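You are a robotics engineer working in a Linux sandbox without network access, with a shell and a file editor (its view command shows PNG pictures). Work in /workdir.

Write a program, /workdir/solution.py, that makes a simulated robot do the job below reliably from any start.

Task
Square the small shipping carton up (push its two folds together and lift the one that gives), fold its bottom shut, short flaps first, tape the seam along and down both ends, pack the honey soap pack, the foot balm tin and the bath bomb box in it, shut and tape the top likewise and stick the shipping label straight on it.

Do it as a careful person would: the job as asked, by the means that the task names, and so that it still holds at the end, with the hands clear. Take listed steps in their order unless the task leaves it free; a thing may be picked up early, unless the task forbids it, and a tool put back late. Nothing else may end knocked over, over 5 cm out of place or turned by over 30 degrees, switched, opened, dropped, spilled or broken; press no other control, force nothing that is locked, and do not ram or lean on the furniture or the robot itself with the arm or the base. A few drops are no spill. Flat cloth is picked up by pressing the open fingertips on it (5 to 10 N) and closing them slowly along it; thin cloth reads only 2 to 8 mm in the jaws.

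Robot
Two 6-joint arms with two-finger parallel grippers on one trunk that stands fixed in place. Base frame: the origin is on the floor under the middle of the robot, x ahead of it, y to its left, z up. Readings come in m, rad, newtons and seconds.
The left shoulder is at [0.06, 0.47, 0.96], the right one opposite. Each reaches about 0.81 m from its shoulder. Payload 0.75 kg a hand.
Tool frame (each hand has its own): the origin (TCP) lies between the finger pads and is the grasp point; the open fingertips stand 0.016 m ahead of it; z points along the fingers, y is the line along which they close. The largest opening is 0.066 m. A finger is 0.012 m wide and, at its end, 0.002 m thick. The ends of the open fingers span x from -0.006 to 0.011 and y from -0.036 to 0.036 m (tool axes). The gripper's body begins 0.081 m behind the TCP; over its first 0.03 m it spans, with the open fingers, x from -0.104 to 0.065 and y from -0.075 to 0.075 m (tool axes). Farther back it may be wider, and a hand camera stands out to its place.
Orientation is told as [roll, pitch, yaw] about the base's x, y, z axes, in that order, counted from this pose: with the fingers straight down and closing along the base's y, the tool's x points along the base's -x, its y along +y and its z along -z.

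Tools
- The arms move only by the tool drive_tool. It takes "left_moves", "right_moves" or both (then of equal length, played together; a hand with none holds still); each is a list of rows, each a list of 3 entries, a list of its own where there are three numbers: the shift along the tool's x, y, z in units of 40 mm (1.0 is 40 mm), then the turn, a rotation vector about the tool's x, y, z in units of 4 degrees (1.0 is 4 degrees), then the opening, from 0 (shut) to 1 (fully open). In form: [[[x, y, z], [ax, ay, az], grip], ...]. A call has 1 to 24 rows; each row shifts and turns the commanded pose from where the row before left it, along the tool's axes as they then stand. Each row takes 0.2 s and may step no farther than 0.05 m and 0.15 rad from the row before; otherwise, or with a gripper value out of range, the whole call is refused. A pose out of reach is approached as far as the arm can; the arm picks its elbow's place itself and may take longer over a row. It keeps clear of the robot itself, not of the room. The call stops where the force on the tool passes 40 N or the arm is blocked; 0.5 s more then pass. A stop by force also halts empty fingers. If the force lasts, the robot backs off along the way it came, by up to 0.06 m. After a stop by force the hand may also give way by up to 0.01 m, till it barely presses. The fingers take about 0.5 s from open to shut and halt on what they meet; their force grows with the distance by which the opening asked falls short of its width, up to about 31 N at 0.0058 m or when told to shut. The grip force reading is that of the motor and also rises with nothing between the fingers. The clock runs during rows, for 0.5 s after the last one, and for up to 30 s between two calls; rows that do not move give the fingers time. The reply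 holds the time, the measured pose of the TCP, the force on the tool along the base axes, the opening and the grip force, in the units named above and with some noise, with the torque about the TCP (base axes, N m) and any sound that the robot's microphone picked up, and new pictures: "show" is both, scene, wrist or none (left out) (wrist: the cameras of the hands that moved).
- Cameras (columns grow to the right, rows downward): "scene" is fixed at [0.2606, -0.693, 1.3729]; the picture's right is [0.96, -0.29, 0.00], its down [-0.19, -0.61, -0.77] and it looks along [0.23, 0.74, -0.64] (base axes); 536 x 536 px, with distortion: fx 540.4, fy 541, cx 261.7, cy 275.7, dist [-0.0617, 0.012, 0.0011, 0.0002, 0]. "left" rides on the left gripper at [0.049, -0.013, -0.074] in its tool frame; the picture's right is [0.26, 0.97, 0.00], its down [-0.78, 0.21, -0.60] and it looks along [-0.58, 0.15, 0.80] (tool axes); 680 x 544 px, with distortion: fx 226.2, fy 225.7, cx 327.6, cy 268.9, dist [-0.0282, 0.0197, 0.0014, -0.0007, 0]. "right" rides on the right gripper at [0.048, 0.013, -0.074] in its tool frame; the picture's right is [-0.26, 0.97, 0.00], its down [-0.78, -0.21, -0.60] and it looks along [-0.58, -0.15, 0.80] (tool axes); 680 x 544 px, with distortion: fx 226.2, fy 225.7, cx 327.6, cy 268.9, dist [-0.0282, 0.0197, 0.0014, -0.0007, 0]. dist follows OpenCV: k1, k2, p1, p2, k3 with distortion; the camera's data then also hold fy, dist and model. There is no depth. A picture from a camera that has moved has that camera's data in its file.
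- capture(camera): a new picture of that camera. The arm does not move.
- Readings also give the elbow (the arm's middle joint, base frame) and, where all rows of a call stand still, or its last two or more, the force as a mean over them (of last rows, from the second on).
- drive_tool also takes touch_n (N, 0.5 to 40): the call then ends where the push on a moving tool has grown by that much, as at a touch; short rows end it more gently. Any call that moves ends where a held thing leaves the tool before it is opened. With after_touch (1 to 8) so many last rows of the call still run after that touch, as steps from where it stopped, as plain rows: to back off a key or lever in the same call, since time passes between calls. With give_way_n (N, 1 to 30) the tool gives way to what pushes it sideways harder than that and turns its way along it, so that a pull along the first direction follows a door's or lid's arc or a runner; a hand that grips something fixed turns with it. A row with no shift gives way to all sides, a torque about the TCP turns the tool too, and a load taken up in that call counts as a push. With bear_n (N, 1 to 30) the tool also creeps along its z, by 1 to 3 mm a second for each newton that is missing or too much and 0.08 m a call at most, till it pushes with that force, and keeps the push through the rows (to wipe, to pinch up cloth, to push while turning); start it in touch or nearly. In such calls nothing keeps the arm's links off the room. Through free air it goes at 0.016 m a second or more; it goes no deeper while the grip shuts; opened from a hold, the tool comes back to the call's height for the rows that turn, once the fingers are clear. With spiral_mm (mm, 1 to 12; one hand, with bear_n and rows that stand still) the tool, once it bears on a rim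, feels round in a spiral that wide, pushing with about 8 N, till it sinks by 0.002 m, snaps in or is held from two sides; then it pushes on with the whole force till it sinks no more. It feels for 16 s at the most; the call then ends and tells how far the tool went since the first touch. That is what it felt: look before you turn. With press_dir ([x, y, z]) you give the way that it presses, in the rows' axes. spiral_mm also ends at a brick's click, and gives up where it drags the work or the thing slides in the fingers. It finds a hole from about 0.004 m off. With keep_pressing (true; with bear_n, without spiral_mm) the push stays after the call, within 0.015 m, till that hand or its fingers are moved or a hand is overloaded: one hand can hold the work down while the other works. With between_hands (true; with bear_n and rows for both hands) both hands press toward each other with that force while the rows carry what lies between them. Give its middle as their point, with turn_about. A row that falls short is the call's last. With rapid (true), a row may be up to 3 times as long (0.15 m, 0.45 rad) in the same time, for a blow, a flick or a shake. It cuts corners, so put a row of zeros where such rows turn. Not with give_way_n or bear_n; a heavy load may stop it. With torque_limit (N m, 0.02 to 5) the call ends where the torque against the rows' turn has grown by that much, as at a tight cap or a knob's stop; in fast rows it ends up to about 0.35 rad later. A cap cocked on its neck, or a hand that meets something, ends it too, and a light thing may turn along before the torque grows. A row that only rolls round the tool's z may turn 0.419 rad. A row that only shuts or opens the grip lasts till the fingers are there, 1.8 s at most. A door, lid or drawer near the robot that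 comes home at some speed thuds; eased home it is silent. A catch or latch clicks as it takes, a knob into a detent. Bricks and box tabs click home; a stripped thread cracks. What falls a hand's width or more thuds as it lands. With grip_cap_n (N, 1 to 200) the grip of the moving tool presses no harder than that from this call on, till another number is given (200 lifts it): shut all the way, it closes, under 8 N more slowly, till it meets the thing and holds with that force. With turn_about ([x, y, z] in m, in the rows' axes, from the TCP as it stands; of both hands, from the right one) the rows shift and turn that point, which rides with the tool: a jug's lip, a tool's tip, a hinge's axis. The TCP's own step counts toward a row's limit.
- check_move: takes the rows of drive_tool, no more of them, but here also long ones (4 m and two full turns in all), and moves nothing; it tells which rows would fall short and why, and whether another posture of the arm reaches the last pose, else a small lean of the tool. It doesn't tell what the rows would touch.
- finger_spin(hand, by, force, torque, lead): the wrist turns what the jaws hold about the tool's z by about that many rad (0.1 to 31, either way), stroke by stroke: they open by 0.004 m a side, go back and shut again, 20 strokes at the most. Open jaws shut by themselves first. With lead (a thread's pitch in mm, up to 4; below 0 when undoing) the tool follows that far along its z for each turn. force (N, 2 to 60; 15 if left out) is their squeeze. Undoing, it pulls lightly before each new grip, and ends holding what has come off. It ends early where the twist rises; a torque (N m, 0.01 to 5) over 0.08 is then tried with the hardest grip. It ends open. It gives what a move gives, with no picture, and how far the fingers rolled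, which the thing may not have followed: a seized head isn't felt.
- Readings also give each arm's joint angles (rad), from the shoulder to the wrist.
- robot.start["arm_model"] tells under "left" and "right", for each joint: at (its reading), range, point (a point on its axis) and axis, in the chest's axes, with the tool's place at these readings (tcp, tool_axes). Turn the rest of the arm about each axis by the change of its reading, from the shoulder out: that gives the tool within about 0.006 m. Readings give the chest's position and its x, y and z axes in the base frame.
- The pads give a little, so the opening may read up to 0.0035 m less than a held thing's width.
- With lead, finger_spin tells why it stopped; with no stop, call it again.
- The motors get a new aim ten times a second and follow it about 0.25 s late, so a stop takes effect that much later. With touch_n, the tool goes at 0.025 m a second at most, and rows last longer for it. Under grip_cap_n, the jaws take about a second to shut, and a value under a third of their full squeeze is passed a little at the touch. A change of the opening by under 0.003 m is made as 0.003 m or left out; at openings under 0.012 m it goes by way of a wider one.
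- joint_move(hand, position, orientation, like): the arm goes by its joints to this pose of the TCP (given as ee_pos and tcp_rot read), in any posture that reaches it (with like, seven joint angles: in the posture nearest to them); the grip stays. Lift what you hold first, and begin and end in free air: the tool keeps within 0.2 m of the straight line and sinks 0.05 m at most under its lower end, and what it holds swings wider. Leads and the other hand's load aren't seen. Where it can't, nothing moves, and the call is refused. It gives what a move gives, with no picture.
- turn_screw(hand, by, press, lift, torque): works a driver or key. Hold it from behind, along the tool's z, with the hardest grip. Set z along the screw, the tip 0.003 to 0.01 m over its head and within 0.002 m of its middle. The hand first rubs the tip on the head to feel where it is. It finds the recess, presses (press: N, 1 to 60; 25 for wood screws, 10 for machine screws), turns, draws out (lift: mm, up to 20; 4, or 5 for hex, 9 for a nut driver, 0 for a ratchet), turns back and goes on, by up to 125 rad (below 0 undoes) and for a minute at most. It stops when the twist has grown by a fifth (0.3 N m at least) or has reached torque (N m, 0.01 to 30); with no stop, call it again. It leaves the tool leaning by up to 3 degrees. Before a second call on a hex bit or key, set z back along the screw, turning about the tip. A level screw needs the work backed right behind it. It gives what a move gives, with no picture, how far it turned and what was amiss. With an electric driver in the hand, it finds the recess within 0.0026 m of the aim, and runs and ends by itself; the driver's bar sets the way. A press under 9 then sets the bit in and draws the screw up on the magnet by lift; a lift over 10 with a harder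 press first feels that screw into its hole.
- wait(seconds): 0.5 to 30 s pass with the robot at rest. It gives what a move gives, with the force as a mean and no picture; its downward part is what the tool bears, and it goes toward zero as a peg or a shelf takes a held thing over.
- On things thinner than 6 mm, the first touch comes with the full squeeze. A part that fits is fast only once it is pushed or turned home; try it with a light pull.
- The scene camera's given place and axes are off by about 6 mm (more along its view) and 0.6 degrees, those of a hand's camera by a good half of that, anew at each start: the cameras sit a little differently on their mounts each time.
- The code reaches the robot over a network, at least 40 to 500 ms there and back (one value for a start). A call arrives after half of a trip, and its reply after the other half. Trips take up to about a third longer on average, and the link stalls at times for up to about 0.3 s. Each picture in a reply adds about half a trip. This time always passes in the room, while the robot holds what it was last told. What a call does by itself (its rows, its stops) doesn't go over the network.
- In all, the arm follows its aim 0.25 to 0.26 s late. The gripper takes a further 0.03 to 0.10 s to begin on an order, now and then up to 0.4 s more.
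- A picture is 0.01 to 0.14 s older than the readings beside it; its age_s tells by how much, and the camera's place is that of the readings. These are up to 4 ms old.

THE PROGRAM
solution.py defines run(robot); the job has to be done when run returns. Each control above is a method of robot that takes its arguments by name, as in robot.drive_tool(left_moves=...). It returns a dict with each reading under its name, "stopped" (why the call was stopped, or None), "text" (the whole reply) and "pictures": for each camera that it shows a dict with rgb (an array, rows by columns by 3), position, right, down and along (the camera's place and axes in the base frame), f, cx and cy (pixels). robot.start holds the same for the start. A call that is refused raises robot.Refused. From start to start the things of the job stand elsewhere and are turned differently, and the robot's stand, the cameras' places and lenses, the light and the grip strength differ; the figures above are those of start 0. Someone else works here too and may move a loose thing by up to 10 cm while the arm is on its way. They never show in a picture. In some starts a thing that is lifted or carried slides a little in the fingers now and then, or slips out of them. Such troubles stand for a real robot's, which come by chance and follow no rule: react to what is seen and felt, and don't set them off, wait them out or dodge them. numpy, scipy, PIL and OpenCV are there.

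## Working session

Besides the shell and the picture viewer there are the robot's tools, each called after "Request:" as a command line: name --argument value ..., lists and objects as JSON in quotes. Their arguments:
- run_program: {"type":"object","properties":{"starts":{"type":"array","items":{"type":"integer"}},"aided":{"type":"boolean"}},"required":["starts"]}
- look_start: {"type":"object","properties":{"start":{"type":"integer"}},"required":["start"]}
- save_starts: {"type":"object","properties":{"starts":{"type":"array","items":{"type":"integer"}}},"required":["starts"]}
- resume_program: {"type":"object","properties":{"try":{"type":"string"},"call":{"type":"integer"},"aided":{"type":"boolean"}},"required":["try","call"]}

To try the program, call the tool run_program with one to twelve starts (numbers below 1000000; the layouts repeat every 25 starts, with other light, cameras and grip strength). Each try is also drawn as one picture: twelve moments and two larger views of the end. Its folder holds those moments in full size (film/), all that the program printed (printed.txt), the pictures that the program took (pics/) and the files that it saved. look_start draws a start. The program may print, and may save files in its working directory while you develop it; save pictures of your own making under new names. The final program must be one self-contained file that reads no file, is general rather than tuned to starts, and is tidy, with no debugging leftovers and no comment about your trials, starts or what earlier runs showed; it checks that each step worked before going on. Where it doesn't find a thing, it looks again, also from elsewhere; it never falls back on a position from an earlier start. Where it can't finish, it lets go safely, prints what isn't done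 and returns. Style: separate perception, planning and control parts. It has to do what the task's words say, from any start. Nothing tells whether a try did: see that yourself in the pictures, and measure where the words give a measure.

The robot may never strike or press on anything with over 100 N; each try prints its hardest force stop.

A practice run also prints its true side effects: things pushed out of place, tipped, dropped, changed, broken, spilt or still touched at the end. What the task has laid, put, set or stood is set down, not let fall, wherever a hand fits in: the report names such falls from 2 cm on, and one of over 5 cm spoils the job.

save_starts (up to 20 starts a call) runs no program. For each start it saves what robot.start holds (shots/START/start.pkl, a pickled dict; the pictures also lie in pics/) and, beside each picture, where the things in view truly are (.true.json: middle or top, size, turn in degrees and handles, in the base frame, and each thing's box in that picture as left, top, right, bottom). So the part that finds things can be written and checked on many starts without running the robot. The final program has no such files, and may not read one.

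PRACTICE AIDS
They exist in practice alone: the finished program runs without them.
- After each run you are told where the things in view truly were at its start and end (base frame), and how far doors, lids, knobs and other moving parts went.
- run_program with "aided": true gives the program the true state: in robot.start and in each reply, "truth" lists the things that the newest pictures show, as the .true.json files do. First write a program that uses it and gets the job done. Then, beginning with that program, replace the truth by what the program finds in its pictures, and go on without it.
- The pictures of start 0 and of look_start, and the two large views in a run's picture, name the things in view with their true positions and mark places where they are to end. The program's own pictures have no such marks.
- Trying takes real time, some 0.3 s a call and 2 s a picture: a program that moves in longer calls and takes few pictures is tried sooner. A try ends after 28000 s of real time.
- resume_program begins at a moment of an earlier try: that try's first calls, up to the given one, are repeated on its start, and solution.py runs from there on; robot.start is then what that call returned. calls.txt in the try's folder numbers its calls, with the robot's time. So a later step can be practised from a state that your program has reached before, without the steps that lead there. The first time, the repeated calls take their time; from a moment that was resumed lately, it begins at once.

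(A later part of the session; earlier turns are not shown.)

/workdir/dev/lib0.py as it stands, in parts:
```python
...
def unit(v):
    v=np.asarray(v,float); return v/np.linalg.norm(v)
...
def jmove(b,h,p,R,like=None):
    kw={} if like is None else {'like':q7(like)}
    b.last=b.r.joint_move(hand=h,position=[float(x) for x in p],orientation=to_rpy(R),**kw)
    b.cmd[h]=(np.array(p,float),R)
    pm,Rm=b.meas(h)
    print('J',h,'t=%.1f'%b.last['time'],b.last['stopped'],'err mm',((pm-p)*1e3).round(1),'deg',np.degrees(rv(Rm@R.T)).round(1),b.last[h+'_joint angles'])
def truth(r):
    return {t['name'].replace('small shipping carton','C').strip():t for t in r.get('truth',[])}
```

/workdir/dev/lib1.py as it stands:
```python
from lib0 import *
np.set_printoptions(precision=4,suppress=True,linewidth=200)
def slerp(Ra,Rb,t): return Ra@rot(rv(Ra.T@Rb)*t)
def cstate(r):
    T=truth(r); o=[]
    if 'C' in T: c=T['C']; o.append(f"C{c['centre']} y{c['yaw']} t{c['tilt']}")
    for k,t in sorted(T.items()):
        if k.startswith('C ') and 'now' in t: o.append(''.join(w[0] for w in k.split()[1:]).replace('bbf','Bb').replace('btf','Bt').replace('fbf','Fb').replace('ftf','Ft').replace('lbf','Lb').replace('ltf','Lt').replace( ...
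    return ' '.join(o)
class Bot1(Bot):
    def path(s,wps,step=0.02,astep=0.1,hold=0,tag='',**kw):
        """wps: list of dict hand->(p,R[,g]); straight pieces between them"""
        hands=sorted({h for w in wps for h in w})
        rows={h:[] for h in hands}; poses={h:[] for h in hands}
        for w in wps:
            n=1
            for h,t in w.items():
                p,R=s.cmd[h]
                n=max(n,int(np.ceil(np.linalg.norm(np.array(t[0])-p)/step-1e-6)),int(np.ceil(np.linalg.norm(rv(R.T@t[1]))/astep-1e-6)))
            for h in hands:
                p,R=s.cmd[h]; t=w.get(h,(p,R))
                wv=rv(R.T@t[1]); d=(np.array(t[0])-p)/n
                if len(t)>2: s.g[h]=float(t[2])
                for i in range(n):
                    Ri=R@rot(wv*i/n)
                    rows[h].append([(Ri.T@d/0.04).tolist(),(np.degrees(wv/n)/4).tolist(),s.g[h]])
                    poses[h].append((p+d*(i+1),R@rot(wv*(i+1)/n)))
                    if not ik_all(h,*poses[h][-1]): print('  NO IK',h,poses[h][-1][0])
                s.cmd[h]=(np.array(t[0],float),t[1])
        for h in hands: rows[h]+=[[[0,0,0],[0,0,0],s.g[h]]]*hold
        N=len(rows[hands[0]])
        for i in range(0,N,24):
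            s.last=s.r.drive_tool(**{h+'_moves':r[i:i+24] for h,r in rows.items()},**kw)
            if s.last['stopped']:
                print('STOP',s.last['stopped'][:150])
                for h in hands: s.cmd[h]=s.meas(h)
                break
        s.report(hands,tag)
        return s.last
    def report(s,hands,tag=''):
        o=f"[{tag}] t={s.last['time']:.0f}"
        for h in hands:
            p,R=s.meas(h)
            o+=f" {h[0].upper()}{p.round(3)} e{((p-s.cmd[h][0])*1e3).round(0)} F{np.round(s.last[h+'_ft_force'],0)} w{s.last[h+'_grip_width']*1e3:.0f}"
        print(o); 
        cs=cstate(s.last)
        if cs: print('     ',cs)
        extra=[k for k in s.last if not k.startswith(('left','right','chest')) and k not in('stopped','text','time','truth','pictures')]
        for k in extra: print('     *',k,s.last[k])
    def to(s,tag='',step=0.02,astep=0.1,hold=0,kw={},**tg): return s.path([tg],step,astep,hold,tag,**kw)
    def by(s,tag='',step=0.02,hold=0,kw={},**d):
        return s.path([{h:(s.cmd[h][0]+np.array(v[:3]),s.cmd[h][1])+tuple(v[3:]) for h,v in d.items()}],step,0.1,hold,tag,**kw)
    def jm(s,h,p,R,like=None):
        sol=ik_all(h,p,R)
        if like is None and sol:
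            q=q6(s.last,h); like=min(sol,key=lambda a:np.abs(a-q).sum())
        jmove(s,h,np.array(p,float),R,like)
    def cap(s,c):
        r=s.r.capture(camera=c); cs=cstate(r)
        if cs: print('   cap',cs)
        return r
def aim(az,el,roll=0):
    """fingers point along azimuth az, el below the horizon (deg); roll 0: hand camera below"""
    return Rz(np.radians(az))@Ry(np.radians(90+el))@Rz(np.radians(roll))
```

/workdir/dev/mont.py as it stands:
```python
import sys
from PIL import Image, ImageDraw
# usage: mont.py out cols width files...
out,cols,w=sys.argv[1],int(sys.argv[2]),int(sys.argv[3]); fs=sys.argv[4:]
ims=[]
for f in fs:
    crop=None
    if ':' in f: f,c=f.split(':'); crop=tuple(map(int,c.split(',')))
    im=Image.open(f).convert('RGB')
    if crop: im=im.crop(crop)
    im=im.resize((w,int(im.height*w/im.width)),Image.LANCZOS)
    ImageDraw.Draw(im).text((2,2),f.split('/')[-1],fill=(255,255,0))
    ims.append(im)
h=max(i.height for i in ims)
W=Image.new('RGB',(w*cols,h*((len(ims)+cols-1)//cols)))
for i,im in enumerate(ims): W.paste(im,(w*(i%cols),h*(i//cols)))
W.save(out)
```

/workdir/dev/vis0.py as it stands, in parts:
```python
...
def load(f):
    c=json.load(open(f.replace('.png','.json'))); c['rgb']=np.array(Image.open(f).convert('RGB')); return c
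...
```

View /tmp/a.png

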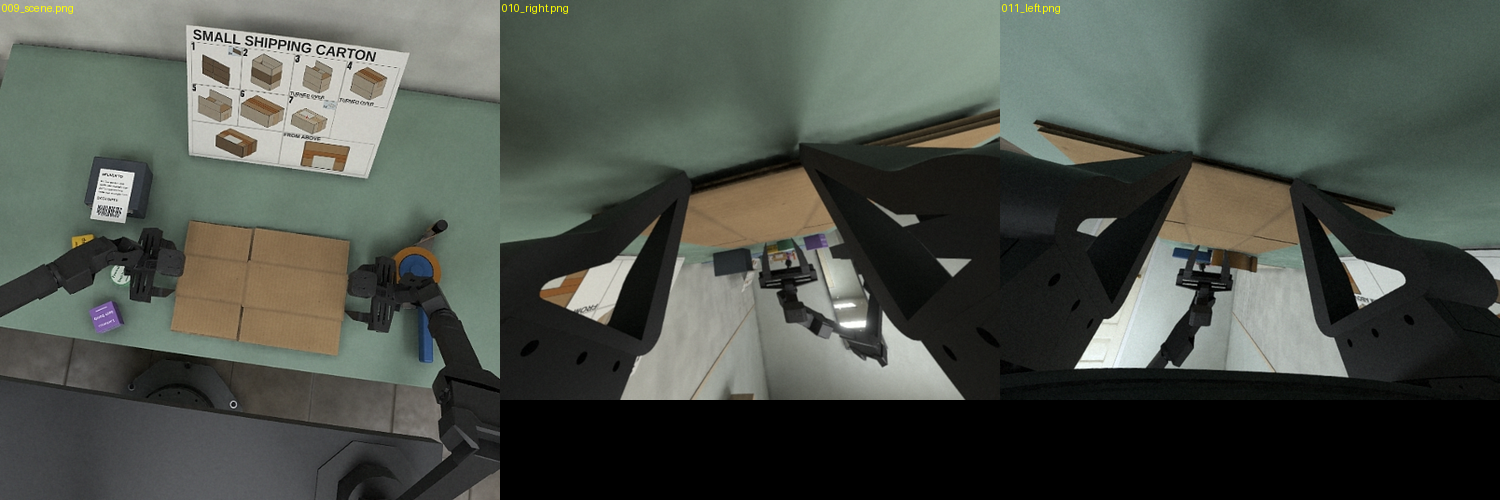

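```bash
cd /workdir; python3 - <<'E'
s=open('dev/lib1.py').read()
s=s.replace("np.set_printoptions","import lib0\n_log=open('log.txt','a',buffering=1)\n_print=print\ndef print(*a): _print(*a,file=_log)\nlib0.print=print\nnp.set_printoptions",1)
s=s.replace("""        o=f"[{tag}]""","""        with open('data.pkl','ab') as f: pickle.dump((tag,dict(s.cmd),{k:v for k,v in s.last.items() if k!='pictures'}),f)
        o=f"[{tag}]""")
s=s.replace("not k.startswith(('left','right','chest'))","not k.startswith(('left','right','chest','stopped'))").replace("s.last['stopped'][:150]","s.last['stopped'][:90]")
s=s.replace("""        print(o); 
        cs=cstate(s.last)
        if cs: print('     ',cs)""","""        cs=cstate(s.last)
        if cs!=getattr(s,'cs',''): o+='\\n      '+cs
        s.cs=cs; print(o)""").replace("        if cs: print('   cap',cs)\n","        if cs!=getattr(s,'cs',''): print('   cap',cs)\n        s.cs=cs\n")
open('dev/lib1.py','w').write(s)
E
cat > solution.py <<'E'
import os,sys,time
sys.path.insert(0,'/workdir/dev')
from lib1 import *
def run(robot):
    b=Bot1(robot)
    RL=aim(-90,70); RR=aim(90,55)
    yA=-0.033; yC=-0.407; x=0.445
    tip=lambda p,R: np.array(p)-R@[0.004,0,0.016]
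    b.jm('left',tip([x,yA+0.02,0.87],RL),RL)
    b.jm('right',tip([x,yC-0.02,0.87],RR),RR)
    b.to('down',left=(tip([x,yA+0.02,0.765],RL),RL),right=(tip([x,yC-0.02,0.765],RR),RR))
    b.by('touchL',left=[0,0,-0.04],step=0.005,kw=dict(touch_n=4))
    b.by('touchR',right=[0,0,-0.04],step=0.005,kw=dict(touch_n=4))
    b.by('in',left=[0,-0.02,-0.002],right=[0,0.02,0.001],step=0.005)
    b.cap('scene'); 
    p0=b.cmd['right'][0].copy()
    b.by('push',right=[0,0.015,0.0],step=0.005,hold=2)
    b.by('push',right=[0,0.015,0.0],step=0.005,hold=2)
    def arc(a,d=0.03): a=np.radians(a); return p0+[0,d+0.15*(1-np.cos(a)),0.15*np.sin(a)]
    for a in (5,10,20,30,45):
        b.to(f'arc{a}',right=(arc(a),RR),step=0.008,hold=2)
        if a==10: b.cap('scene')
    b.cap('scene')
    b.to('tilt',left=(b.cmd['left'][0]+[0,0.004,0.03],aim(-90,42)),right=(arc(55,0.02),aim(90,40)),step=0.008)
    b.cap('scene')
    b.to('on',right=(arc(70,0.01)-[0,0,0.015],aim(90,20)),step=0.008)
    b.to('on',right=(arc(90,0.01)-[0,0,0.03],aim(90,10)),step=0.008)
    b.cap('scene'); b.cap('right')
    b.by('back',right=[0,-0.03,0],step=0.008)
    b.by('back',right=[0,-0.03,0],step=0.008)
    b.by('back',right=[0,-0.05,0],step=0.008)
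    b.cap('scene')
E
```

```text
(no output)
```

Request:
run_program --starts '[2]' --aided true

```text
start 2: the program ran to its end; ended at 39 s after 26 calls; force stops 0; side effects: none; picture: runs/008_start2/film.png
truly, at the start (base frame, m): small shipping carton middle [0.445, -0.145, 0.742], turned -90.0 degrees; honey soap pack middle [0.461, 0.181, 0.754], turned 15.0 degrees; small shipping carton inside top [0.4, -0.145, 0.818], turned -90.0 degrees; foot balm tin middle [0.426, 0.086, 0.756], turned -16.0 degrees; bath bomb box middle [0.329, 0.103, 0.761], turned 121.0 degrees; shipping label middle [0.585, 0.125, 0.815], turned -90.0 degrees; small shipping carton left bottom flap middle [0.36, -0.11, 0.748], turned to 0.0 degrees (shut 90.0, open 0.0); small shipping carton front bottom flap middle [0.356, -0.145, 0.742], turned to 0.0 degrees (shut 90.0, open 0.0); small shipping carton back bottom flap middle [0.356, -0.295, 0.751], turned to 0.0 degrees (shut 90.0, open 0.0); small shipping carton left wall middle [0.445, -0.11, 0.748], turned to 2.0 degrees (shut 90.0, open 0.0); small shipping carton back wall middle [0.445, -0.295, 0.751], turned to 178.0 degrees (shut 90.0, open 0.0); label feeder middle [0.611, 0.125, 0.777], turned -90.0 degrees; small shipping carton left top flap middle [0.53, -0.11, 0.748], turned to 0.0 degrees (shut 90.0, open 0.0); small shipping carton front top flap middle [0.534, -0.145, 0.742], turned to 0.0 degrees (shut 90.0, open 0.0); small shipping carton back top flap middle [0.534, -0.295, 0.751], turned to 0.0 degrees (shut 90.0, open 0.0)
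truly, at the end (base frame, m): small shipping carton middle [0.441, -0.142, 0.742], turned -90.0 degrees; honey soap pack middle [0.461, 0.181, 0.754], turned 15.0 degrees; small shipping carton inside top [0.397, -0.142, 0.818], turned -90.0 degrees; foot balm tin middle [0.426, 0.086, 0.756], turned -16.0 degrees; bath bomb box middle [0.329, 0.103, 0.761], turned 121.0 degrees; shipping label middle [0.585, 0.125, 0.815], turned -90.0 degrees; small shipping carton left wall middle [0.441, -0.087, 0.795], turned to 41.4 degrees (shut 90.0, open 0.0); small shipping carton right wall middle [0.442, -0.309, 0.792], turned to 41.4 degrees (shut 90.0, open 0.0); small shipping carton left top flap middle [0.526, -0.087, 0.795], turned to 0.0 degrees (shut 90.0, open 0.0); small shipping carton left bottom flap middle [0.356, -0.087, 0.795], turned to 0.0 degrees (shut 90.0, open 0.0); small shipping carton back wall middle [0.442, -0.254, 0.845], turned to 138.6 degrees (shut 90.0, open 0.0); small shipping carton right top flap middle [0.527, -0.309, 0.792], turned to -0.0 degrees (shut 90.0, open 0.0); small shipping carton back top flap middle [0.53, -0.254, 0.845], turned to 0.0 degrees (shut 90.0, open 0.0); small shipping carton right bottom flap middle [0.357, -0.31, 0.792], turned to -0.0 degrees (shut 90.0, open 0.0); small shipping carton back bottom flap middle [0.353, -0.255, 0.845], turned to 0.0 degrees (shut 90.0, open 0.0); small shipping carton front top flap middle [0.53, -0.142, 0.742], turned to 0.9 degrees (shut 90.0, open 0.0)
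truly, parts that move: small shipping carton left bottom flap turns from 90 (shut) to 0 (open) degrees: 0 at the start, 0 to 0 on the way, 0 at the end; small shipping carton front bottom flap turns from 90 (shut) to 0 (open) degrees: 0 at the start, 0 to 0 on the way, 0 at the end; small shipping carton back bottom flap turns from 90 (shut) to 0 (open) degrees: 0 at the start, 0 to 0 on the way, 0 at the end; small shipping carton left wall turns from 90 (shut) to 0 (open) degrees: 2 at the start, 2 to 99.3 on the way, 41.4 at the end; small shipping carton back wall turns from 90 (shut) to 0 (open) degrees: 178 at the start, 80.7 to 178 on the way, 138.6 at the end; small shipping carton left top flap turns from 90 (shut) to 0 (open) degrees: 0 at the start, 0 to 0 on the way, 0 at the end; small shipping carton front top flap turns from 90 (shut) to 0 (open) degrees: 0 at the start, 0 to 0.9 on the way, 0.9 at the end; small shipping carton back top flap turns from 90 (shut) to 0 (open) degrees: 0 at the start, 0 to 0 on the way, 0 at the end
```

```bash
cd /workdir; cat > dev/show.sh <<'E'
#!/bin/bash
# show.sh [cols width n_last pattern]: log of the newest run and a montage of its pictures
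cd /workdir; R=$(ls -d runs/* | tail -1); echo $R
[ -z "$NOLOG" ] && cut -c1-${CUT:-200} $R/log.txt | tail -${TAIL:-60}
F=$(ls $R/pics/*${4}*.png | grep -v /000_ | tail -${3:-6})
[ -n "$F" ] && python3 dev/mont.py /tmp/a.png ${1:-3} ${2:-420} $F
true
E
chmod +x dev/show.sh; dev/show.sh 3 420 6
```

```text
runs/008_start2
J left t=2.1 None err mm [ -6.2   3.6 -13. ] deg [ 1.6  1.3 -0. ] [0.826, 0.873, 0.0, 0.848, 0.248, 1.208, -0.808]
J right t=5.3 None err mm [-1.8  0.3 -3.3] deg [-0.4  0.7  0.1] [-0.194, 0.325, 0.0, 1.885, 0.646, 1.166, -2.096]
[down] t=7 L[ 0.44  -0.009  0.773] e[-5.  3. -8.] F[-0.  1.  0.] w66 R[ 0.442 -0.432  0.778] e[-3.  0. -2.] F[0. 0. 2.] w66
      C[0.445, -0.145, 0.742] y-90.0 t0 Bb=0 Bt=0 bw=178 Fb=0 Ft=0 Lb=0 Lt=0 lw=2
STOP stopped in row 5 (left hand): the force on the tool changed by as much as was asked; the c
[touchL] t=9 L[ 0.44  -0.008  0.757] e[0. 0. 0.] F[-0. -0.  4.] w66
STOP stopped in row 7 (right hand): the force on the tool changed by as much as was asked; the 
[touchR] t=11 R[ 0.441 -0.432  0.755] e[0. 0. 0.] F[-2. -1.  5.] w66
[in] t=13 L[ 0.442 -0.026  0.759] e[2. 2. 4.] F[-2.  4.  1.] w66 R[ 0.444 -0.416  0.755] e[ 3. -4. -1.] F[ 0. -0. -0.] w66
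      C[0.445, -0.144, 0.742] y-90.0 t0 Bb=0 Bt=0 bw=178 Fb=0 Ft=0 Lb=0 Lt=0 lw=2
[push] t=15 R[ 0.444 -0.415  0.755] e[  4. -18.  -1.] F[-3. -7.  7.] w65
      C[0.446, -0.143, 0.742] y-91.0 t0 Bb=0 Bt=0 bw=178 Fb=0 Ft=0 Lb=0 Lt=0 lw=2
[push] t=17 R[ 0.448 -0.408  0.755] e[  7. -26.  -1.] F[ -3. -12.   6.] w66
      C[0.449, -0.137, 0.742] y-91.0 t0 Bb=0 Bt=0 bw=178 Fb=0 Ft=0 Lb=0 Lt=0 lw=2
[arc5] t=18 R[ 0.447 -0.405  0.763] e[  6. -24.  -6.] F[  1. -10.  -1.] w66
      C[0.451, -0.134, 0.743] y-92.0 t1 Bb=0 Bt=0 bw=177 Fb=0 Ft=0 Lb=0 Lt=0 lw=3
[arc10] t=20 R[ 0.448 -0.405  0.776] e[  8. -25.  -6.] F[  1. -11.  -0.] w66
      C[0.451, -0.134, 0.746] y-92.0 t2 Bb=0 Bt=0 bw=176 Fb=0 Ft=0 Lb=0 Lt=0 lw=4
[arc20] t=22 R[ 0.448 -0.397  0.802] e[  7. -24.  -6.] F[  1. -10.  -0.] w66
      C[0.451, -0.134, 0.742] y-92.0 t0 Bb=0 Bt=0 bw=160 Fb=0 Ft=0 Lb=0 Lt=0 lw=20
[arc30] t=24 R[ 0.448 -0.386  0.826] e[  7. -24.  -5.] F[  1. -11.   3.] w66
      C[0.451, -0.135, 0.742] y-92.0 t0 Bb=0 Bt=0 bw=150 Fb=0 Ft=0 Lb=0 Lt=0 lw=30
[arc45] t=26 R[ 0.448 -0.359  0.861] e[  7. -21.  -1.] F[ -1. -10.   6.] w66
      C[0.451, -0.136, 0.742] y-92.0 t0 Bb=0 Bt=0 bw=132 Fb=0 Ft=0 Lb=0 Lt=0 lw=48
   cap C[0.451, -0.136, 0.742] y-92.0 t0 Bt=0 bw=132 Fb=0 Ft=0 Lb=0 Lt=0 lw=48 Rb=-0 Rt=-0 rw=48
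[tilt] t=29 L[ 0.44  -0.018  0.769] e[ -0.   6. -16.] F[ 2.  2. -2.] w66 R[ 0.446 -0.332  0.882] e[ 6. -4.  3.] F[ 0. -2.  2.] w66
      C[0.444, -0.14, 0.751] y-90.0 t5 Bt=0 bw=112 Fb=0 Ft=0 Lb=0 Lt=0 lw=68 Rb=-0 Rt=-0 rw=68
[on] t=31 R[ 0.446 -0.307  0.884] e[ 6. -3.  2.] F[ 0. -2.  1.] w66
      C[0.445, -0.14, 0.752] y-90.0 t5 Bt=0 bw=100 Fb=0 Ft=0 Lb=0 Lt=0 lw=80 Rb=-0 Rt=-0 rw=80
[on] t=33 R[ 0.446 -0.257  0.876] e[ 5. -5.  0.] F[-1. -1.  2.] w66
      C[0.445, -0.14, 0.752] y-90.0 t6 Bt=0 bw=81 Fb=0 Ft=0 Lb=0 Lt=0 lw=99 Rb=-0 Rt=-0 rw=99
[back] t=35 R[ 0.444 -0.283  0.876] e[ 4. -1. -0.] F[-0. -1.  0.] w66
      C[0.444, -0.141, 0.753] y-90.0 t5 Bt=0 bw=92 Fb=0 Ft=0 Lb=0 Lt=0 lw=88 Rb=-0 Rt=-0 rw=88
[back] t=37 R[ 0.442 -0.312  0.876] e[2. 0. 0.] F[-0. -0.  1.] w66
      C[0.442, -0.142, 0.755] y-92.0 t4 Bt=0 bw=105 Fb=0 Ft=0 Lb=0 Lt=0 lw=75 Rb=-0 Rt=-0 rw=75
[back] t=39 R[ 0.442 -0.359  0.878] e[1. 3. 2.] F[-1.  1.  1.] w66
      C[0.441, -0.142, 0.742] y-90.0 t0 Bb=0 Bt=0 bw=139 Ft=1 Lb=0 Lt=0 lw=41 Rb=-0 Rt=-0 rw=41
```

View /tmp/a.png

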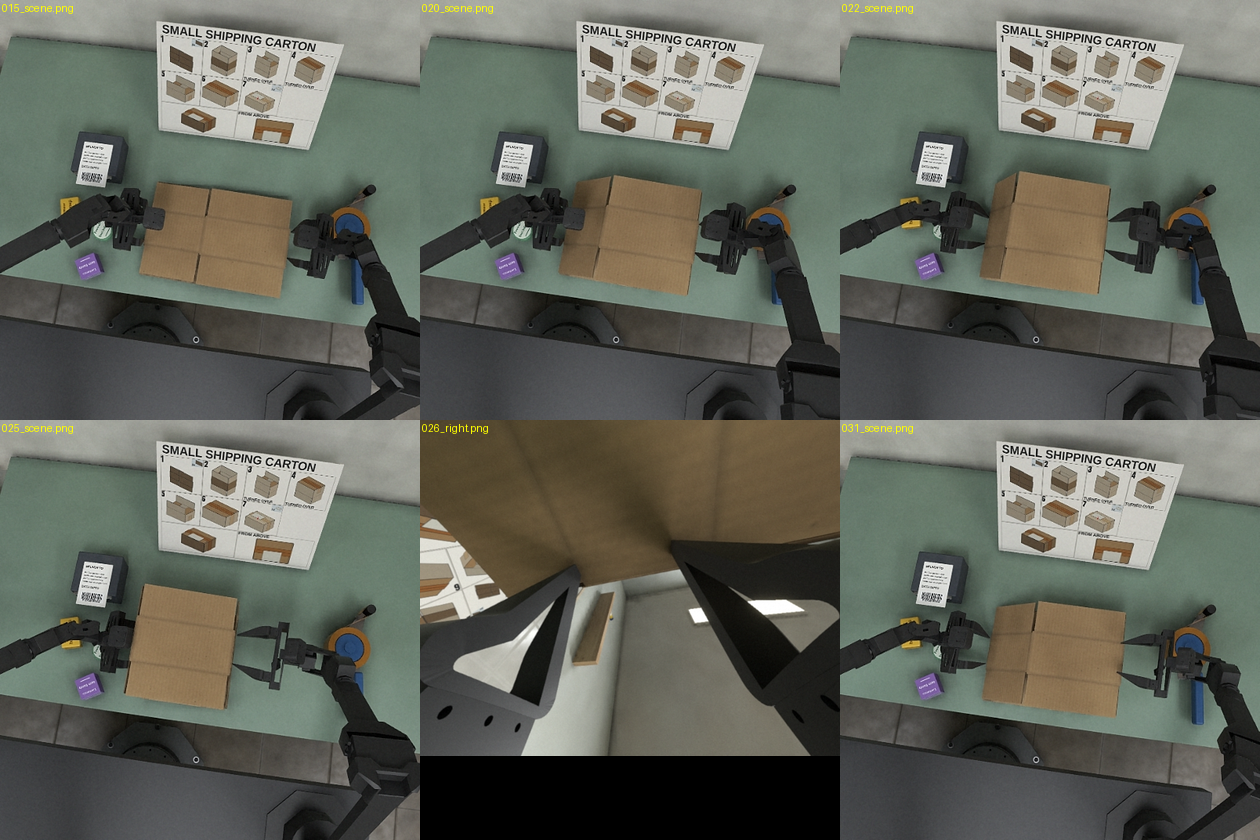

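```bash
cd /workdir; cat runs/008_start2/calls.txt | tr '\n' ';'; cat > solution.py <<'E'
import os,sys,time
sys.path.insert(0,'/workdir/dev')
from lib1 import *
def run(robot):
    b=Bot1(robot)
    tip=lambda p,R: np.array(p)-R@[0.004,0,0.016]
    x=0.442; yB=-0.247
    # after arc30
    def conf(th,al,eL,eR,d):
        a=np.radians(al); w=np.radians(th-al)
        A=np.array([x,yB+0.222*np.cos(a),0.745+0.222*np.sin(a)])
        C=np.array([x,yB-0.15*np.cos(w),0.742+0.15*np.sin(w)])+0.003*np.array([0,-np.sin(w),-np.cos(w)])
        u=unit(A-C); RL=aim(-90,eL); RR=aim(90,eR)
        return dict(left=(tip(A+[0,0,0.006]-u*d*0.3,RL),RL),right=(tip(C+u*d,RR),RR))
    b.cmd['right']=(np.array([0.441,-0.362,0.831]),aim(90,55))
    for th,al,eL,eR,d in [(45,0,60,40,.015),(60,0,48,30,.008),(75,5,35,20,.004),(90,15,25,10,.004),(105,28,15,5,.004),(120,42,10,5,.004),(135,55,5,5,.004),(145,65,5,5,.004)]:
        b.to(f'{th},{al}',step=0.01,**conf(th,al,eL,eR,d))
        if th in (90,145): b.cap('scene')
    for th,al,eL,eR,d in [(130,45,5,5,.004),(115,25,15,5,.004),(100,10,30,5,.004),(90,0,40,5,.0)]:
        b.to(f'{th},{al}',step=0.01,**conf(th,al,eL,eR,d))
    b.cap('scene')
    b.by('back',right=[0,-0.03,0],step=0.008)
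    b.by('back',right=[0,-0.03,0],left=[0,0.01,0.02],step=0.008)
    b.by('back',right=[0,-0.05,0],step=0.008)
    b.by('wait',right=[0,0,0],hold=20)
    b.cap('scene')
E
```

```text
1 2.1 s joint_move;2 5.3 s joint_move;3 7.2 s drive_tool;4 9.0 s drive_tool;5 11.2 s drive_tool;6 13.0 s drive_tool;7 13.2 s capture;8 15.2 s drive_tool;9 16.9 s drive_tool;10 18.4 s drive_tool;11 20.0 s drive_tool;12 20.2 s capture;13 22.3 s drive_tool;14 24.2 s drive_tool;15 26.4 s drive_tool;16 26.6 s capture;17 28.7 s drive_tool;18 28.9 s capture;19 30.6 s drive_tool;20 32.7 s drive_tool;21 33.0 s capture;22 33.3 s capture;23 35.0 s drive_tool;24 36.6 s drive_tool;25 38.7 s drive_tool;26 39.0 s capture;
```

```bash
cd /workdir; python3 - <<'E'
s=open('dev/lib1.py').read()
s=s.replace("class Bot1(Bot):\n","""def records(f):
    with open(f,'rb') as fh:
        while True:
            try: yield pickle.load(fh)
            except EOFError: return
class Bot1(Bot):
    def __init__(s,robot):
        super().__init__(robot)
        st=robot.start
        if st['time']>0:
            import glob
            for f in sorted(glob.glob('/workdir/runs/*/data.pkl'),reverse=True):
                hit=[r for r in records(f) if abs(r[2]['time']-st['time'])<0.051 and np.allclose(r[2]['right_ee_pos'],st['right_ee_pos'],atol=1e-3) and np.allclose(r[2]['left_ee_pos'],st['left_ee_pos'],atol=1e-3)]
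                if hit:
                    r=hit[-1]; s.cmd=r[1]
                    if len(r)>3: s.g=r[3]
                    print('restored',f,r[0]); break
            else: print('NOT RESTORED')
""").replace("if k!='pictures'}),f)","if k!='pictures'},dict(s.g)),f)").replace("        jmove(s,h,np.array(p,float),R,like)","        jmove(s,h,np.array(p,float),R,like)\n        with open('data.pkl','ab') as f: pickle.dump(('jm',dict(s.cmd),{k:v for k,v in s.last.items() if k!='pictures'},dict(s.g)),f)")
open('dev/lib1.py','w').write(s)
E
sed -i "/b.cmd\['right'\]=/d" solution.py
```

```text
(no output)
```

Request:
resume_program --try "runs/008_start2" --call 14 --aided true

```text
start 2: the program ran to its end; ended at 57 s after 20 calls; force stops 0; side effects: none; picture: runs/009_start2/film.png
truly, at the start (base frame, m): small shipping carton middle [0.445, -0.145, 0.742], turned -90.0 degrees; honey soap pack middle [0.461, 0.181, 0.754], turned 15.0 degrees; small shipping carton inside top [0.4, -0.145, 0.818], turned -90.0 degrees; foot balm tin middle [0.426, 0.086, 0.756], turned -16.0 degrees; bath bomb box middle [0.329, 0.103, 0.761], turned 121.0 degrees; shipping label middle [0.585, 0.125, 0.815], turned -90.0 degrees; small shipping carton left bottom flap middle [0.36, -0.11, 0.748], turned to 0.0 degrees (shut 90.0, open 0.0); small shipping carton front bottom flap middle [0.356, -0.145, 0.742], turned to 0.0 degrees (shut 90.0, open 0.0); small shipping carton back bottom flap middle [0.356, -0.295, 0.751], turned to 0.0 degrees (shut 90.0, open 0.0); small shipping carton left wall middle [0.445, -0.11, 0.748], turned to 2.0 degrees (shut 90.0, open 0.0); small shipping carton back wall middle [0.445, -0.295, 0.751], turned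 to 178.0 degrees (shut 90.0, open 0.0); label feeder middle [0.611, 0.125, 0.777], turned -90.0 degrees; small shipping carton left top flap middle [0.53, -0.11, 0.748], turned to 0.0 degrees (shut 90.0, open 0.0); small shipping carton front top flap middle [0.534, -0.145, 0.742], turned to 0.0 degrees (shut 90.0, open 0.0); small shipping carton back top flap middle [0.534, -0.295, 0.751], turned to 0.0 degrees (shut 90.0, open 0.0)
truly, at the end (base frame, m): small shipping carton middle [0.45, -0.157, 0.742], turned -89.0 degrees; honey soap pack middle [0.461, 0.181, 0.754], turned 15.0 degrees; small shipping carton inside top [0.405, -0.158, 0.818], turned -89.0 degrees; foot balm tin middle [0.424, 0.087, 0.756], turned -17.0 degrees; bath bomb box middle [0.329, 0.103, 0.761], turned 121.0 degrees; shipping label middle [0.585, 0.125, 0.815], turned -90.0 degrees; small shipping carton left wall middle [0.449, -0.119, 0.768], turned to 17.1 degrees (shut 90.0, open 0.0); small shipping carton left bottom flap middle [0.364, -0.119, 0.768], turned to 0.0 degrees (shut 90.0, open 0.0); small shipping carton back wall middle [0.451, -0.301, 0.79], turned to 162.9 degrees (shut 90.0, open 0.0); small shipping carton left top flap middle [0.534, -0.118, 0.768], turned to 0.0 degrees (shut 90.0, open 0.0); small shipping carton back top flap middle [0.54, -0.3, 0.79], turned to -0.0 degrees (shut 90.0, open 0.0); small shipping carton back bottom flap middle [0.362, -0.302, 0.79], turned to 0.0 degrees (shut 90.0, open 0.0); small shipping carton front bottom flap middle [0.361, -0.158, 0.742], turned to 0.0 degrees (shut 90.0, open 0.0); small shipping carton front top flap middle [0.539, -0.157, 0.742], turned to 0.1 degrees (shut 90.0, open 0.0); label feeder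 middle [0.611, 0.125, 0.777], turned -90.0 degrees; blue tape gun middle [0.478, -0.553, 0.769], turned 5.0 degrees
truly, parts that move: small shipping carton left bottom flap turns from 90 (shut) to 0 (open) degrees: 0 at the start, 0 to 0 on the way, 0 at the end; small shipping carton front bottom flap turns from 90 (shut) to 0 (open) degrees: 0 at the start, 0 to 0 on the way, 0 at the end; small shipping carton back bottom flap turns from 90 (shut) to 0 (open) degrees: 0 at the start, 0 to 0 on the way, 0 at the end; small shipping carton left wall turns from 90 (shut) to 0 (open) degrees: 2 at the start, 2 to 58.6 on the way, 17.1 at the end; small shipping carton back wall turns from 90 (shut) to 0 (open) degrees: 178 at the start, 121.4 to 178 on the way, 162.9 at the end; small shipping carton left top flap turns from 90 (shut) to 0 (open) degrees: 0 at the start, 0 to 0 on the way, 0 at the end; small shipping carton front top flap turns from 90 (shut) to 0 (open) degrees: 0 at the start, 0 to 0.1 on the way, 0.1 at the end; small shipping carton back top flap turns from 90 (shut) to 0 (open) degrees: 0 at the start, 0 to 0 on the way, -0 at the end
```

```bash
cd /workdir; dev/show.sh 4 380 4
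```

```text
runs/009_start2
restored /workdir/runs/008_start2/data.pkl arc30
[45,0] t=26 L[ 0.452 -0.012  0.757] e[ 10.  13. -11.] F[3. 4. 0.] w66 R[ 0.446 -0.36   0.856] e[ 4. -9.  1.] F[-1. -6.  5.] w66
      C[0.451, -0.134, 0.743] y-92.0 t1 Bb=0 Bt=0 bw=133 Fb=0 Ft=0 Lb=0 Lt=0 lw=47
[60,0] t=27 L[ 0.448 -0.012  0.757] e[  6.   8. -10.] F[ 3.  2. -0.] w66 R[ 0.447 -0.336  0.879] e[ 5. -7.  1.] F[-1. -3.  1.] w66
      C[0.45, -0.135, 0.745] y-91.0 t2 Bb=0 Bt=0 bw=121 Fb=0 Ft=0 Lb=0 Lt=0 lw=59
[75,5] t=29 L[ 0.441 -0.015  0.775] e[-1.  1. -8.] F[ 2. -2. -2.] w66 R[ 0.447 -0.313  0.89 ] e[ 5. -2.  1.] F[1. 1. 0.] w66
      C[0.45, -0.157, 0.742] y-89.0 t0 Bb=0 Bt=0 bw=163 Fb=0 Ft=0 Lb=0 Lt=0 lw=17
[90,15] t=30 L[ 0.439 -0.023  0.812] e[-3. -2. -8.] F[ 1. -3. -2.] w66 R[ 0.446 -0.302  0.892] e[ 4. -2.  0.] F[-1. -0.  0.] w66
      C[0.45, -0.157, 0.742] y-89.0 t0 Bb=0 Bt=-0 bw=163 Fb=0 Ft=0 Lb=0 Lt=0 lw=17
[105,28] t=32 L[ 0.441 -0.035  0.852] e[ -1.   3. -12.] F[ 1. -1. -1.] w66 R[ 0.444 -0.297  0.893] e[ 2. -2.  1.] F[-1.  0.  0.] w66
[120,42] t=34 L[ 0.44  -0.063  0.891] e[ -2.   5. -15.] F[-0.  0. -1.] w66 R[ 0.444 -0.294  0.893] e[ 3. -1. -1.] F[-2.  0.  0.] w66
[135,55] t=36 L[ 0.442 -0.102  0.94 ] e[-1.  3.  2.] F[-3.  2.  1.] w66 R[ 0.445 -0.289  0.894] e[ 3. -1. -2.] F[ 0.  0. -0.] w66
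[145,65] t=38 L[ 0.442 -0.136  0.961] e[0. 2. 4.] F[-4.  3.  1.] w66 R[ 0.445 -0.288  0.894] e[ 3. -0. -2.] F[0. 0. 0.] w66
[130,45] t=40 L[ 0.44  -0.078  0.903] e[ -3.  -2. -11.] F[ 3. -3. -1.] w66 R[ 0.445 -0.276  0.894] e[ 3. -1. -3.] F[ 1. -1.  0.] w66
[115,25] t=43 L[ 0.438 -0.035  0.847] e[-4. -3. -6.] F[ 2. -3. -1.] w66 R[ 0.445 -0.264  0.894] e[ 3. -2. -3.] F[ 0. -1. -1.] w66
[100,10] t=45 L[ 0.442 -0.016  0.803] e[-0.  1.  1.] F[-2.  2.  0.] w66 R[ 0.445 -0.263  0.894] e[ 3. -1. -2.] F[0. 0. 0.] w66
[90,0] t=46 L[ 0.442 -0.014  0.769] e[-0.  2.  5.] F[-2.  3.  1.] w66 R[ 0.444 -0.263  0.894] e[ 2.  2. -4.] F[ 0. -0. -1.] w66
[back] t=48 R[ 0.444 -0.294  0.894] e[ 2.  2. -3.] F[ 0.  1. -0.] w66
[back] t=50 L[ 0.438 -0.006  0.778] e[-4. -1. -6.] F[ 3. -2. -2.] w66 R[ 0.443 -0.323  0.896] e[ 1.  2. -2.] F[-1. -0. -0.] w66
[back] t=52 R[ 0.444 -0.373  0.9  ] e[2. 2. 3.] F[-2.  1.  1.] w66
[wait] t=57 R[ 0.444 -0.374  0.9  ] e[2. 2. 3.] F[-1.  0.  2.] w66
```

View /tmp/a.png

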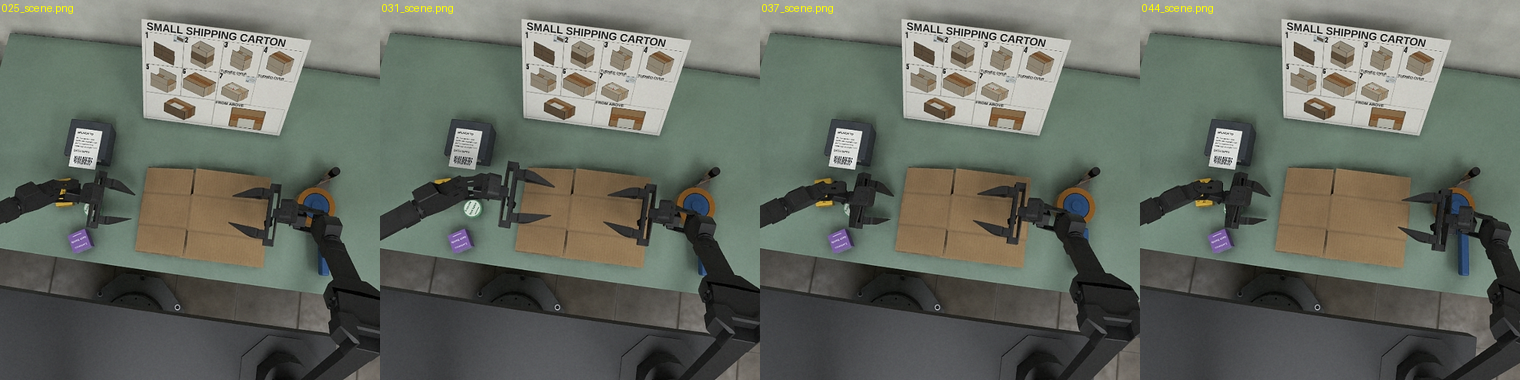

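```bash
cd /workdir
cat > solution.py <<'E'
import os,sys,time
sys.path.insert(0,'/workdir/dev')
from lib1 import *
def run(robot):
    b=Bot1(robot)
    b.to(left=([0.3,0.25,1.05],aim(0,90)),right=([0.42,-0.553,0.95],aim(0,90)),step=0.04)
    T=truth(b.cap('right')); g=T['blue tape gun']; print(g)
    yaw=np.radians(g['yaw']); u=np.array([np.cos(yaw),np.sin(yaw),0]); v=np.array([-u[1],u[0],0])
    o=np.array(g['centre'])+0.1415*u-0.0505*v
    R=aim(g['yaw'],90)
    p=o-0.195*u+0.033*v; p[2]=0.762
    b.to(right=(p+[0,0,0.06],R,0.7)); b.cap('right')
    b.to(right=(p,R,0.7),step=0.01)
    b.to('grip',right=(p,R,0),hold=4); b.cap('right')
    def gs(): print('   ',truth(b.last)['blue tape gun'])
    gs()
    for dz in (0.01,0.02,0.04,0.08):
        b.to('lift',right=(p+[0,0,dz],R),step=0.01,hold=3); gs(); print(b.last['right_mean force'],b.last['right_moment'],b.last['right_grasp_force'])
    b.cap('right'); b.cap('scene')
E
```

```text
(no output)
```

Request:
run_program --starts '[2]' --aided true

```text
start 2: the program ran to its end; ended at 18 s after 13 calls; force stops 0; side effects: gift gun is still touched; picture: runs/010_start2/film.png
truly, at the start (base frame, m): small shipping carton middle [0.445, -0.145, 0.742], turned -90.0 degrees; honey soap pack middle [0.461, 0.181, 0.754], turned 15.0 degrees; small shipping carton inside top [0.4, -0.145, 0.818], turned -90.0 degrees; foot balm tin middle [0.426, 0.086, 0.756], turned -16.0 degrees; bath bomb box middle [0.329, 0.103, 0.761], turned 121.0 degrees; shipping label middle [0.585, 0.125, 0.815], turned -90.0 degrees; small shipping carton left bottom flap middle [0.36, -0.11, 0.748], turned to 0.0 degrees (shut 90.0, open 0.0); small shipping carton front bottom flap middle [0.356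, -0.145, 0.742], turned to 0.0 degrees (shut 90.0, open 0.0); small shipping carton back bottom flap middle [0.356, -0.295, 0.751], turned to 0.0 degrees (shut 90.0, open 0.0); small shipping carton left wall middle [0.445, -0.11, 0.748], turned to 2.0 degrees (shut 90.0, open 0.0); small shipping carton back wall middle [0.445, -0.295, 0.751], turned to 178.0 degrees (shut 90.0, open 0.0); label feeder middle [0.611, 0.125, 0.777], turned -90.0 degrees; small shipping carton left top flap middle [0.53, -0.11, 0.748], turned to 0.0 degrees (shut 90.0, open 0.0); small shipping carton front top flap middle [0.534, -0.145, 0.742], turned to 0.0 degrees (shut 90.0, open 0.0); small shipping carton back top flap middle [0.534, -0.295, 0.751], turned to 0.0 degrees (shut 90.0, open 0.0)
truly, at the end (base frame, m): small shipping carton middle [0.445, -0.145, 0.742], turned -90.0 degrees; honey soap pack middle [0.461, 0.181, 0.754], turned 15.0 degrees; small shipping carton inside top [0.4, -0.145, 0.818], turned -90.0 degrees; foot balm tin middle [0.426, 0.086, 0.756], turned -16.0 degrees; bath bomb box middle [0.329, 0.103, 0.761], turned 121.0 degrees; shipping label middle [0.585, 0.125, 0.815], turned -90.0 degrees; blue tape gun middle [0.471, -0.545, 0.816], turned 5.0 degrees; small shipping carton right wall middle [0.445, -0.33, 0.744], turned to 2.0 degrees (shut 90.0, open 0.0); small shipping carton right bottom flap middle [0.36, -0.33, 0.744], turned to -0.0 degrees (shut 90.0, open 0.0); small shipping carton back wall middle [0.445, -0.295, 0.751], turned to 178.0 degrees (shut 90.0, open 0.0); small shipping carton back bottom flap middle [0.356, -0.295, 0.751], turned to 0.0 degrees (shut 90.0, open 0.0); small shipping carton back top flap middle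 [0.534, -0.295, 0.751], turned to 0.0 degrees (shut 90.0, open 0.0); label feeder middle [0.611, 0.125, 0.777], turned -90.0 degrees; small shipping carton front bottom flap middle [0.356, -0.145, 0.742], turned to 0.0 degrees (shut 90.0, open 0.0); small shipping carton front top flap middle [0.534, -0.145, 0.742], turned to 0.0 degrees (shut 90.0, open 0.0)
truly, parts that move: small shipping carton left bottom flap turns from 90 (shut) to 0 (open) degrees: 0 at the start, 0 to 0 on the way, 0 at the end; small shipping carton front bottom flap turns from 90 (shut) to 0 (open) degrees: 0 at the start, 0 to 0 on the way, 0 at the end; small shipping carton back bottom flap turns from 90 (shut) to 0 (open) degrees: 0 at the start, 0 to 0 on the way, 0 at the end; small shipping carton left wall turns from 90 (shut) to 0 (open) degrees: 2 at the start, 2 to 2 on the way, 2 at the end; small shipping carton back wall turns from 90 (shut) to 0 (open) degrees: 178 at the start, 178 to 178 on the way, 178 at the end; small shipping carton left top flap turns from 90 (shut) to 0 (open) degrees: 0 at the start, 0 to 0 on the way, 0 at the end; small shipping carton front top flap turns from 90 (shut) to 0 (open) degrees: 0 at the start, 0 to 0 on the way, 0 at the end; small shipping carton back top flap turns from 90 (shut) to 0 (open) degrees: 0 at the start, 0 to 0 on the way, 0 at the end
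```

```bash
cd /workdir; dev/show.sh 4 380 4
```

```text
runs/010_start2
[] t=3 L[0.302 0.248 1.049] e[ 2. -2. -1.] F[ 1. -2.  1.] w66 R[ 0.414 -0.549  0.947] e[-6.  4. -3.] F[-1. -0. -1.] w66
      C[0.445, -0.145, 0.742] y-90.0 t0 Bb=0 Bt=0 bw=178
   cap C[0.445, -0.145, 0.742] y-90.0 t0 Bb=0 Bt=0 bw=178 Rb=-0 rw=2
{'name': 'blue tape gun', 'centre': [0.478, -0.553, 0.769], 'size': [0.307, 0.125, 0.058], 'yaw': 5.0, 'tilt': 0, 'foot_top_z': [0.74, 0.798], 'handles': [[0.387, -0.578, 0.769]]}
[] t=6 R[ 0.428 -0.57   0.823] e[2. 5. 1.] F[0. 0. 1.] w46
      C[0.445, -0.145, 0.742] y-90.0 t0 Bb=0 Bt=0 bw=178 Fb=0 Ft=0 Rb=-0 rw=2
[] t=8 R[ 0.428 -0.57   0.763] e[2. 5. 1.] F[-0.  1.  1.] w46
[grip] t=10 R[ 0.429 -0.571  0.762] e[ 2.  4. -0.] F[ 1. -1.  4.] w22
   cap C[0.445, -0.145, 0.742] y-90.0 t0 Bb=0 Bt=0 bw=178 Fb=0 Ft=0
    {'name': 'blue tape gun', 'centre': [0.479, -0.55, 0.769], 'size': [0.307, 0.125, 0.058], 'yaw': 3.0, 'tilt': 0, 'foot_top_z': [0.74, 0.798], 'handles': [[0.387, -0.573, 0.769]]}
[lift] t=12 R[ 0.424 -0.569  0.763] e[-2.  6. -9.] F[ 2. -0. -3.] w22
    {'name': 'blue tape gun', 'centre': [0.475, -0.549, 0.77], 'size': [0.307, 0.125, 0.058], 'yaw': 3.0, 'tilt': 0, 'foot_top_z': [0.74, 0.799], 'handles': [[0.383, -0.571, 0.77]]}
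[2.09, -0.54, -3.18] [-0.15, -0.08, -0.02] 32.1
[lift] t=13 R[ 0.422 -0.569  0.77 ] e[ -4.   6. -13.] F[ 2. -1. -5.] w22
    {'name': 'blue tape gun', 'centre': [0.473, -0.548, 0.775], 'size': [0.307, 0.125, 0.058], 'yaw': 3.0, 'tilt': 2, 'foot_top_z': [0.74, 0.81], 'handles': [[0.381, -0.571, 0.778]]}
[1.99, -0.59, -5.34] [-0.14, 0.19, -0.02] 32.2
[lift] t=15 R[ 0.42  -0.568  0.788] e[ -6.   7. -14.] F[ 2.  0. -5.] w22
    {'name': 'blue tape gun', 'centre': [0.472, -0.547, 0.789], 'size': [0.307, 0.125, 0.058], 'yaw': 4.0, 'tilt': 8, 'foot_top_z': [0.739, 0.839], 'handles': [[0.381, -0.57, 0.8]]}
[1.77, -0.32, -5.21] [-0.12, 0.2, 0.02] 31.8
[lift] t=17 R[ 0.418 -0.568  0.827] e[ -8.   7. -15.] F[ 1.  1. -6.] w22
    {'name': 'blue tape gun', 'centre': [0.471, -0.545, 0.816], 'size': [0.307, 0.125, 0.058], 'yaw': 5.0, 'tilt': 19, 'foot_top_z': [0.737, 0.895], 'handles': [[0.383, -0.57, 0.845]]}
[0.31, -0.15, -5.42] [-0.12, 0.21, 0.04] 31.6
   cap C[0.445, -0.145, 0.742] y-90.0 t0 Bb=0 Bt=0 bw=178 Fb=0 Ft=0 Rb=-0 rw=2
```

View /tmp/a.png

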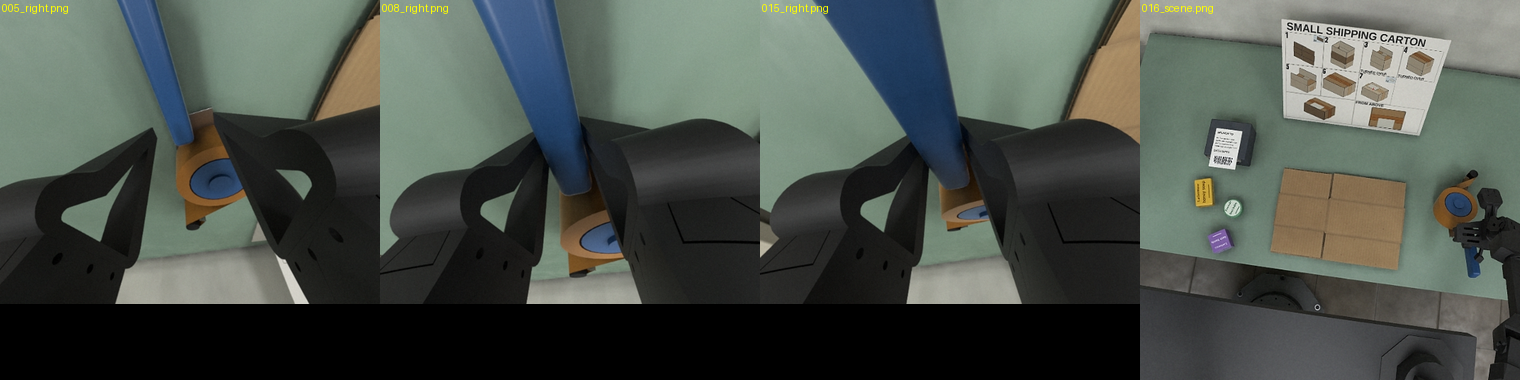

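```bash
cd /workdir; cat > solution.py <<'E'
import os,sys,time
sys.path.insert(0,'/workdir/dev')
from lib1 import *
def run(robot):
    b=Bot1(robot)
    def gs():
        g=truth(b.last).get('blue tape gun'); 
        if g: print('   ',g['centre'],g['yaw'],g['tilt'],g['foot_top_z'],g['handles'],'M',b.last['right_moment'],b.last['right_grasp_force'])
    p,R=b.cmd['right']
    for dz in (0.05,0.1,0.16):
        b.to('lift',right=(p+[0,0,dz],R),step=0.01,hold=3); gs()
    b.cap('right')
    b.to('yaw',right=([0.45,-0.45,1.04],aim(-90,90)),hold=2); gs()
    R=aim(-90,140)
    b.to('tilt',right=([0.53,-0.28,1.0],R),hold=2); gs()
    b.cap('right'); b.cap('scene')
    RL=aim(-60,60)
    b.to(left=([0.42,-0.07,0.85],RL),step=0.03)
    b.to(left=([0.42,-0.07,0.785],RL))
    b.by('tl',left=[0,0,-0.04],step=0.005,kw=dict(touch_n=6))
    b.by('tl',left=[0,0,-0.012],step=0.005)
    b.by('tg',right=[0,0,-0.09],step=0.005,kw=dict(touch_n=5)); gs()
    b.by('press',right=[0,0,-0.012],step=0.005,hold=2); gs()
    b.cap('left'); b.cap('right')
    for i in range(4):
        b.by('draw',right=[-0.04,0,0],step=0.008,hold=2); gs()
    b.cap('left'); b.cap('right'); b.cap('scene')
E
```

```text
(no output)
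```

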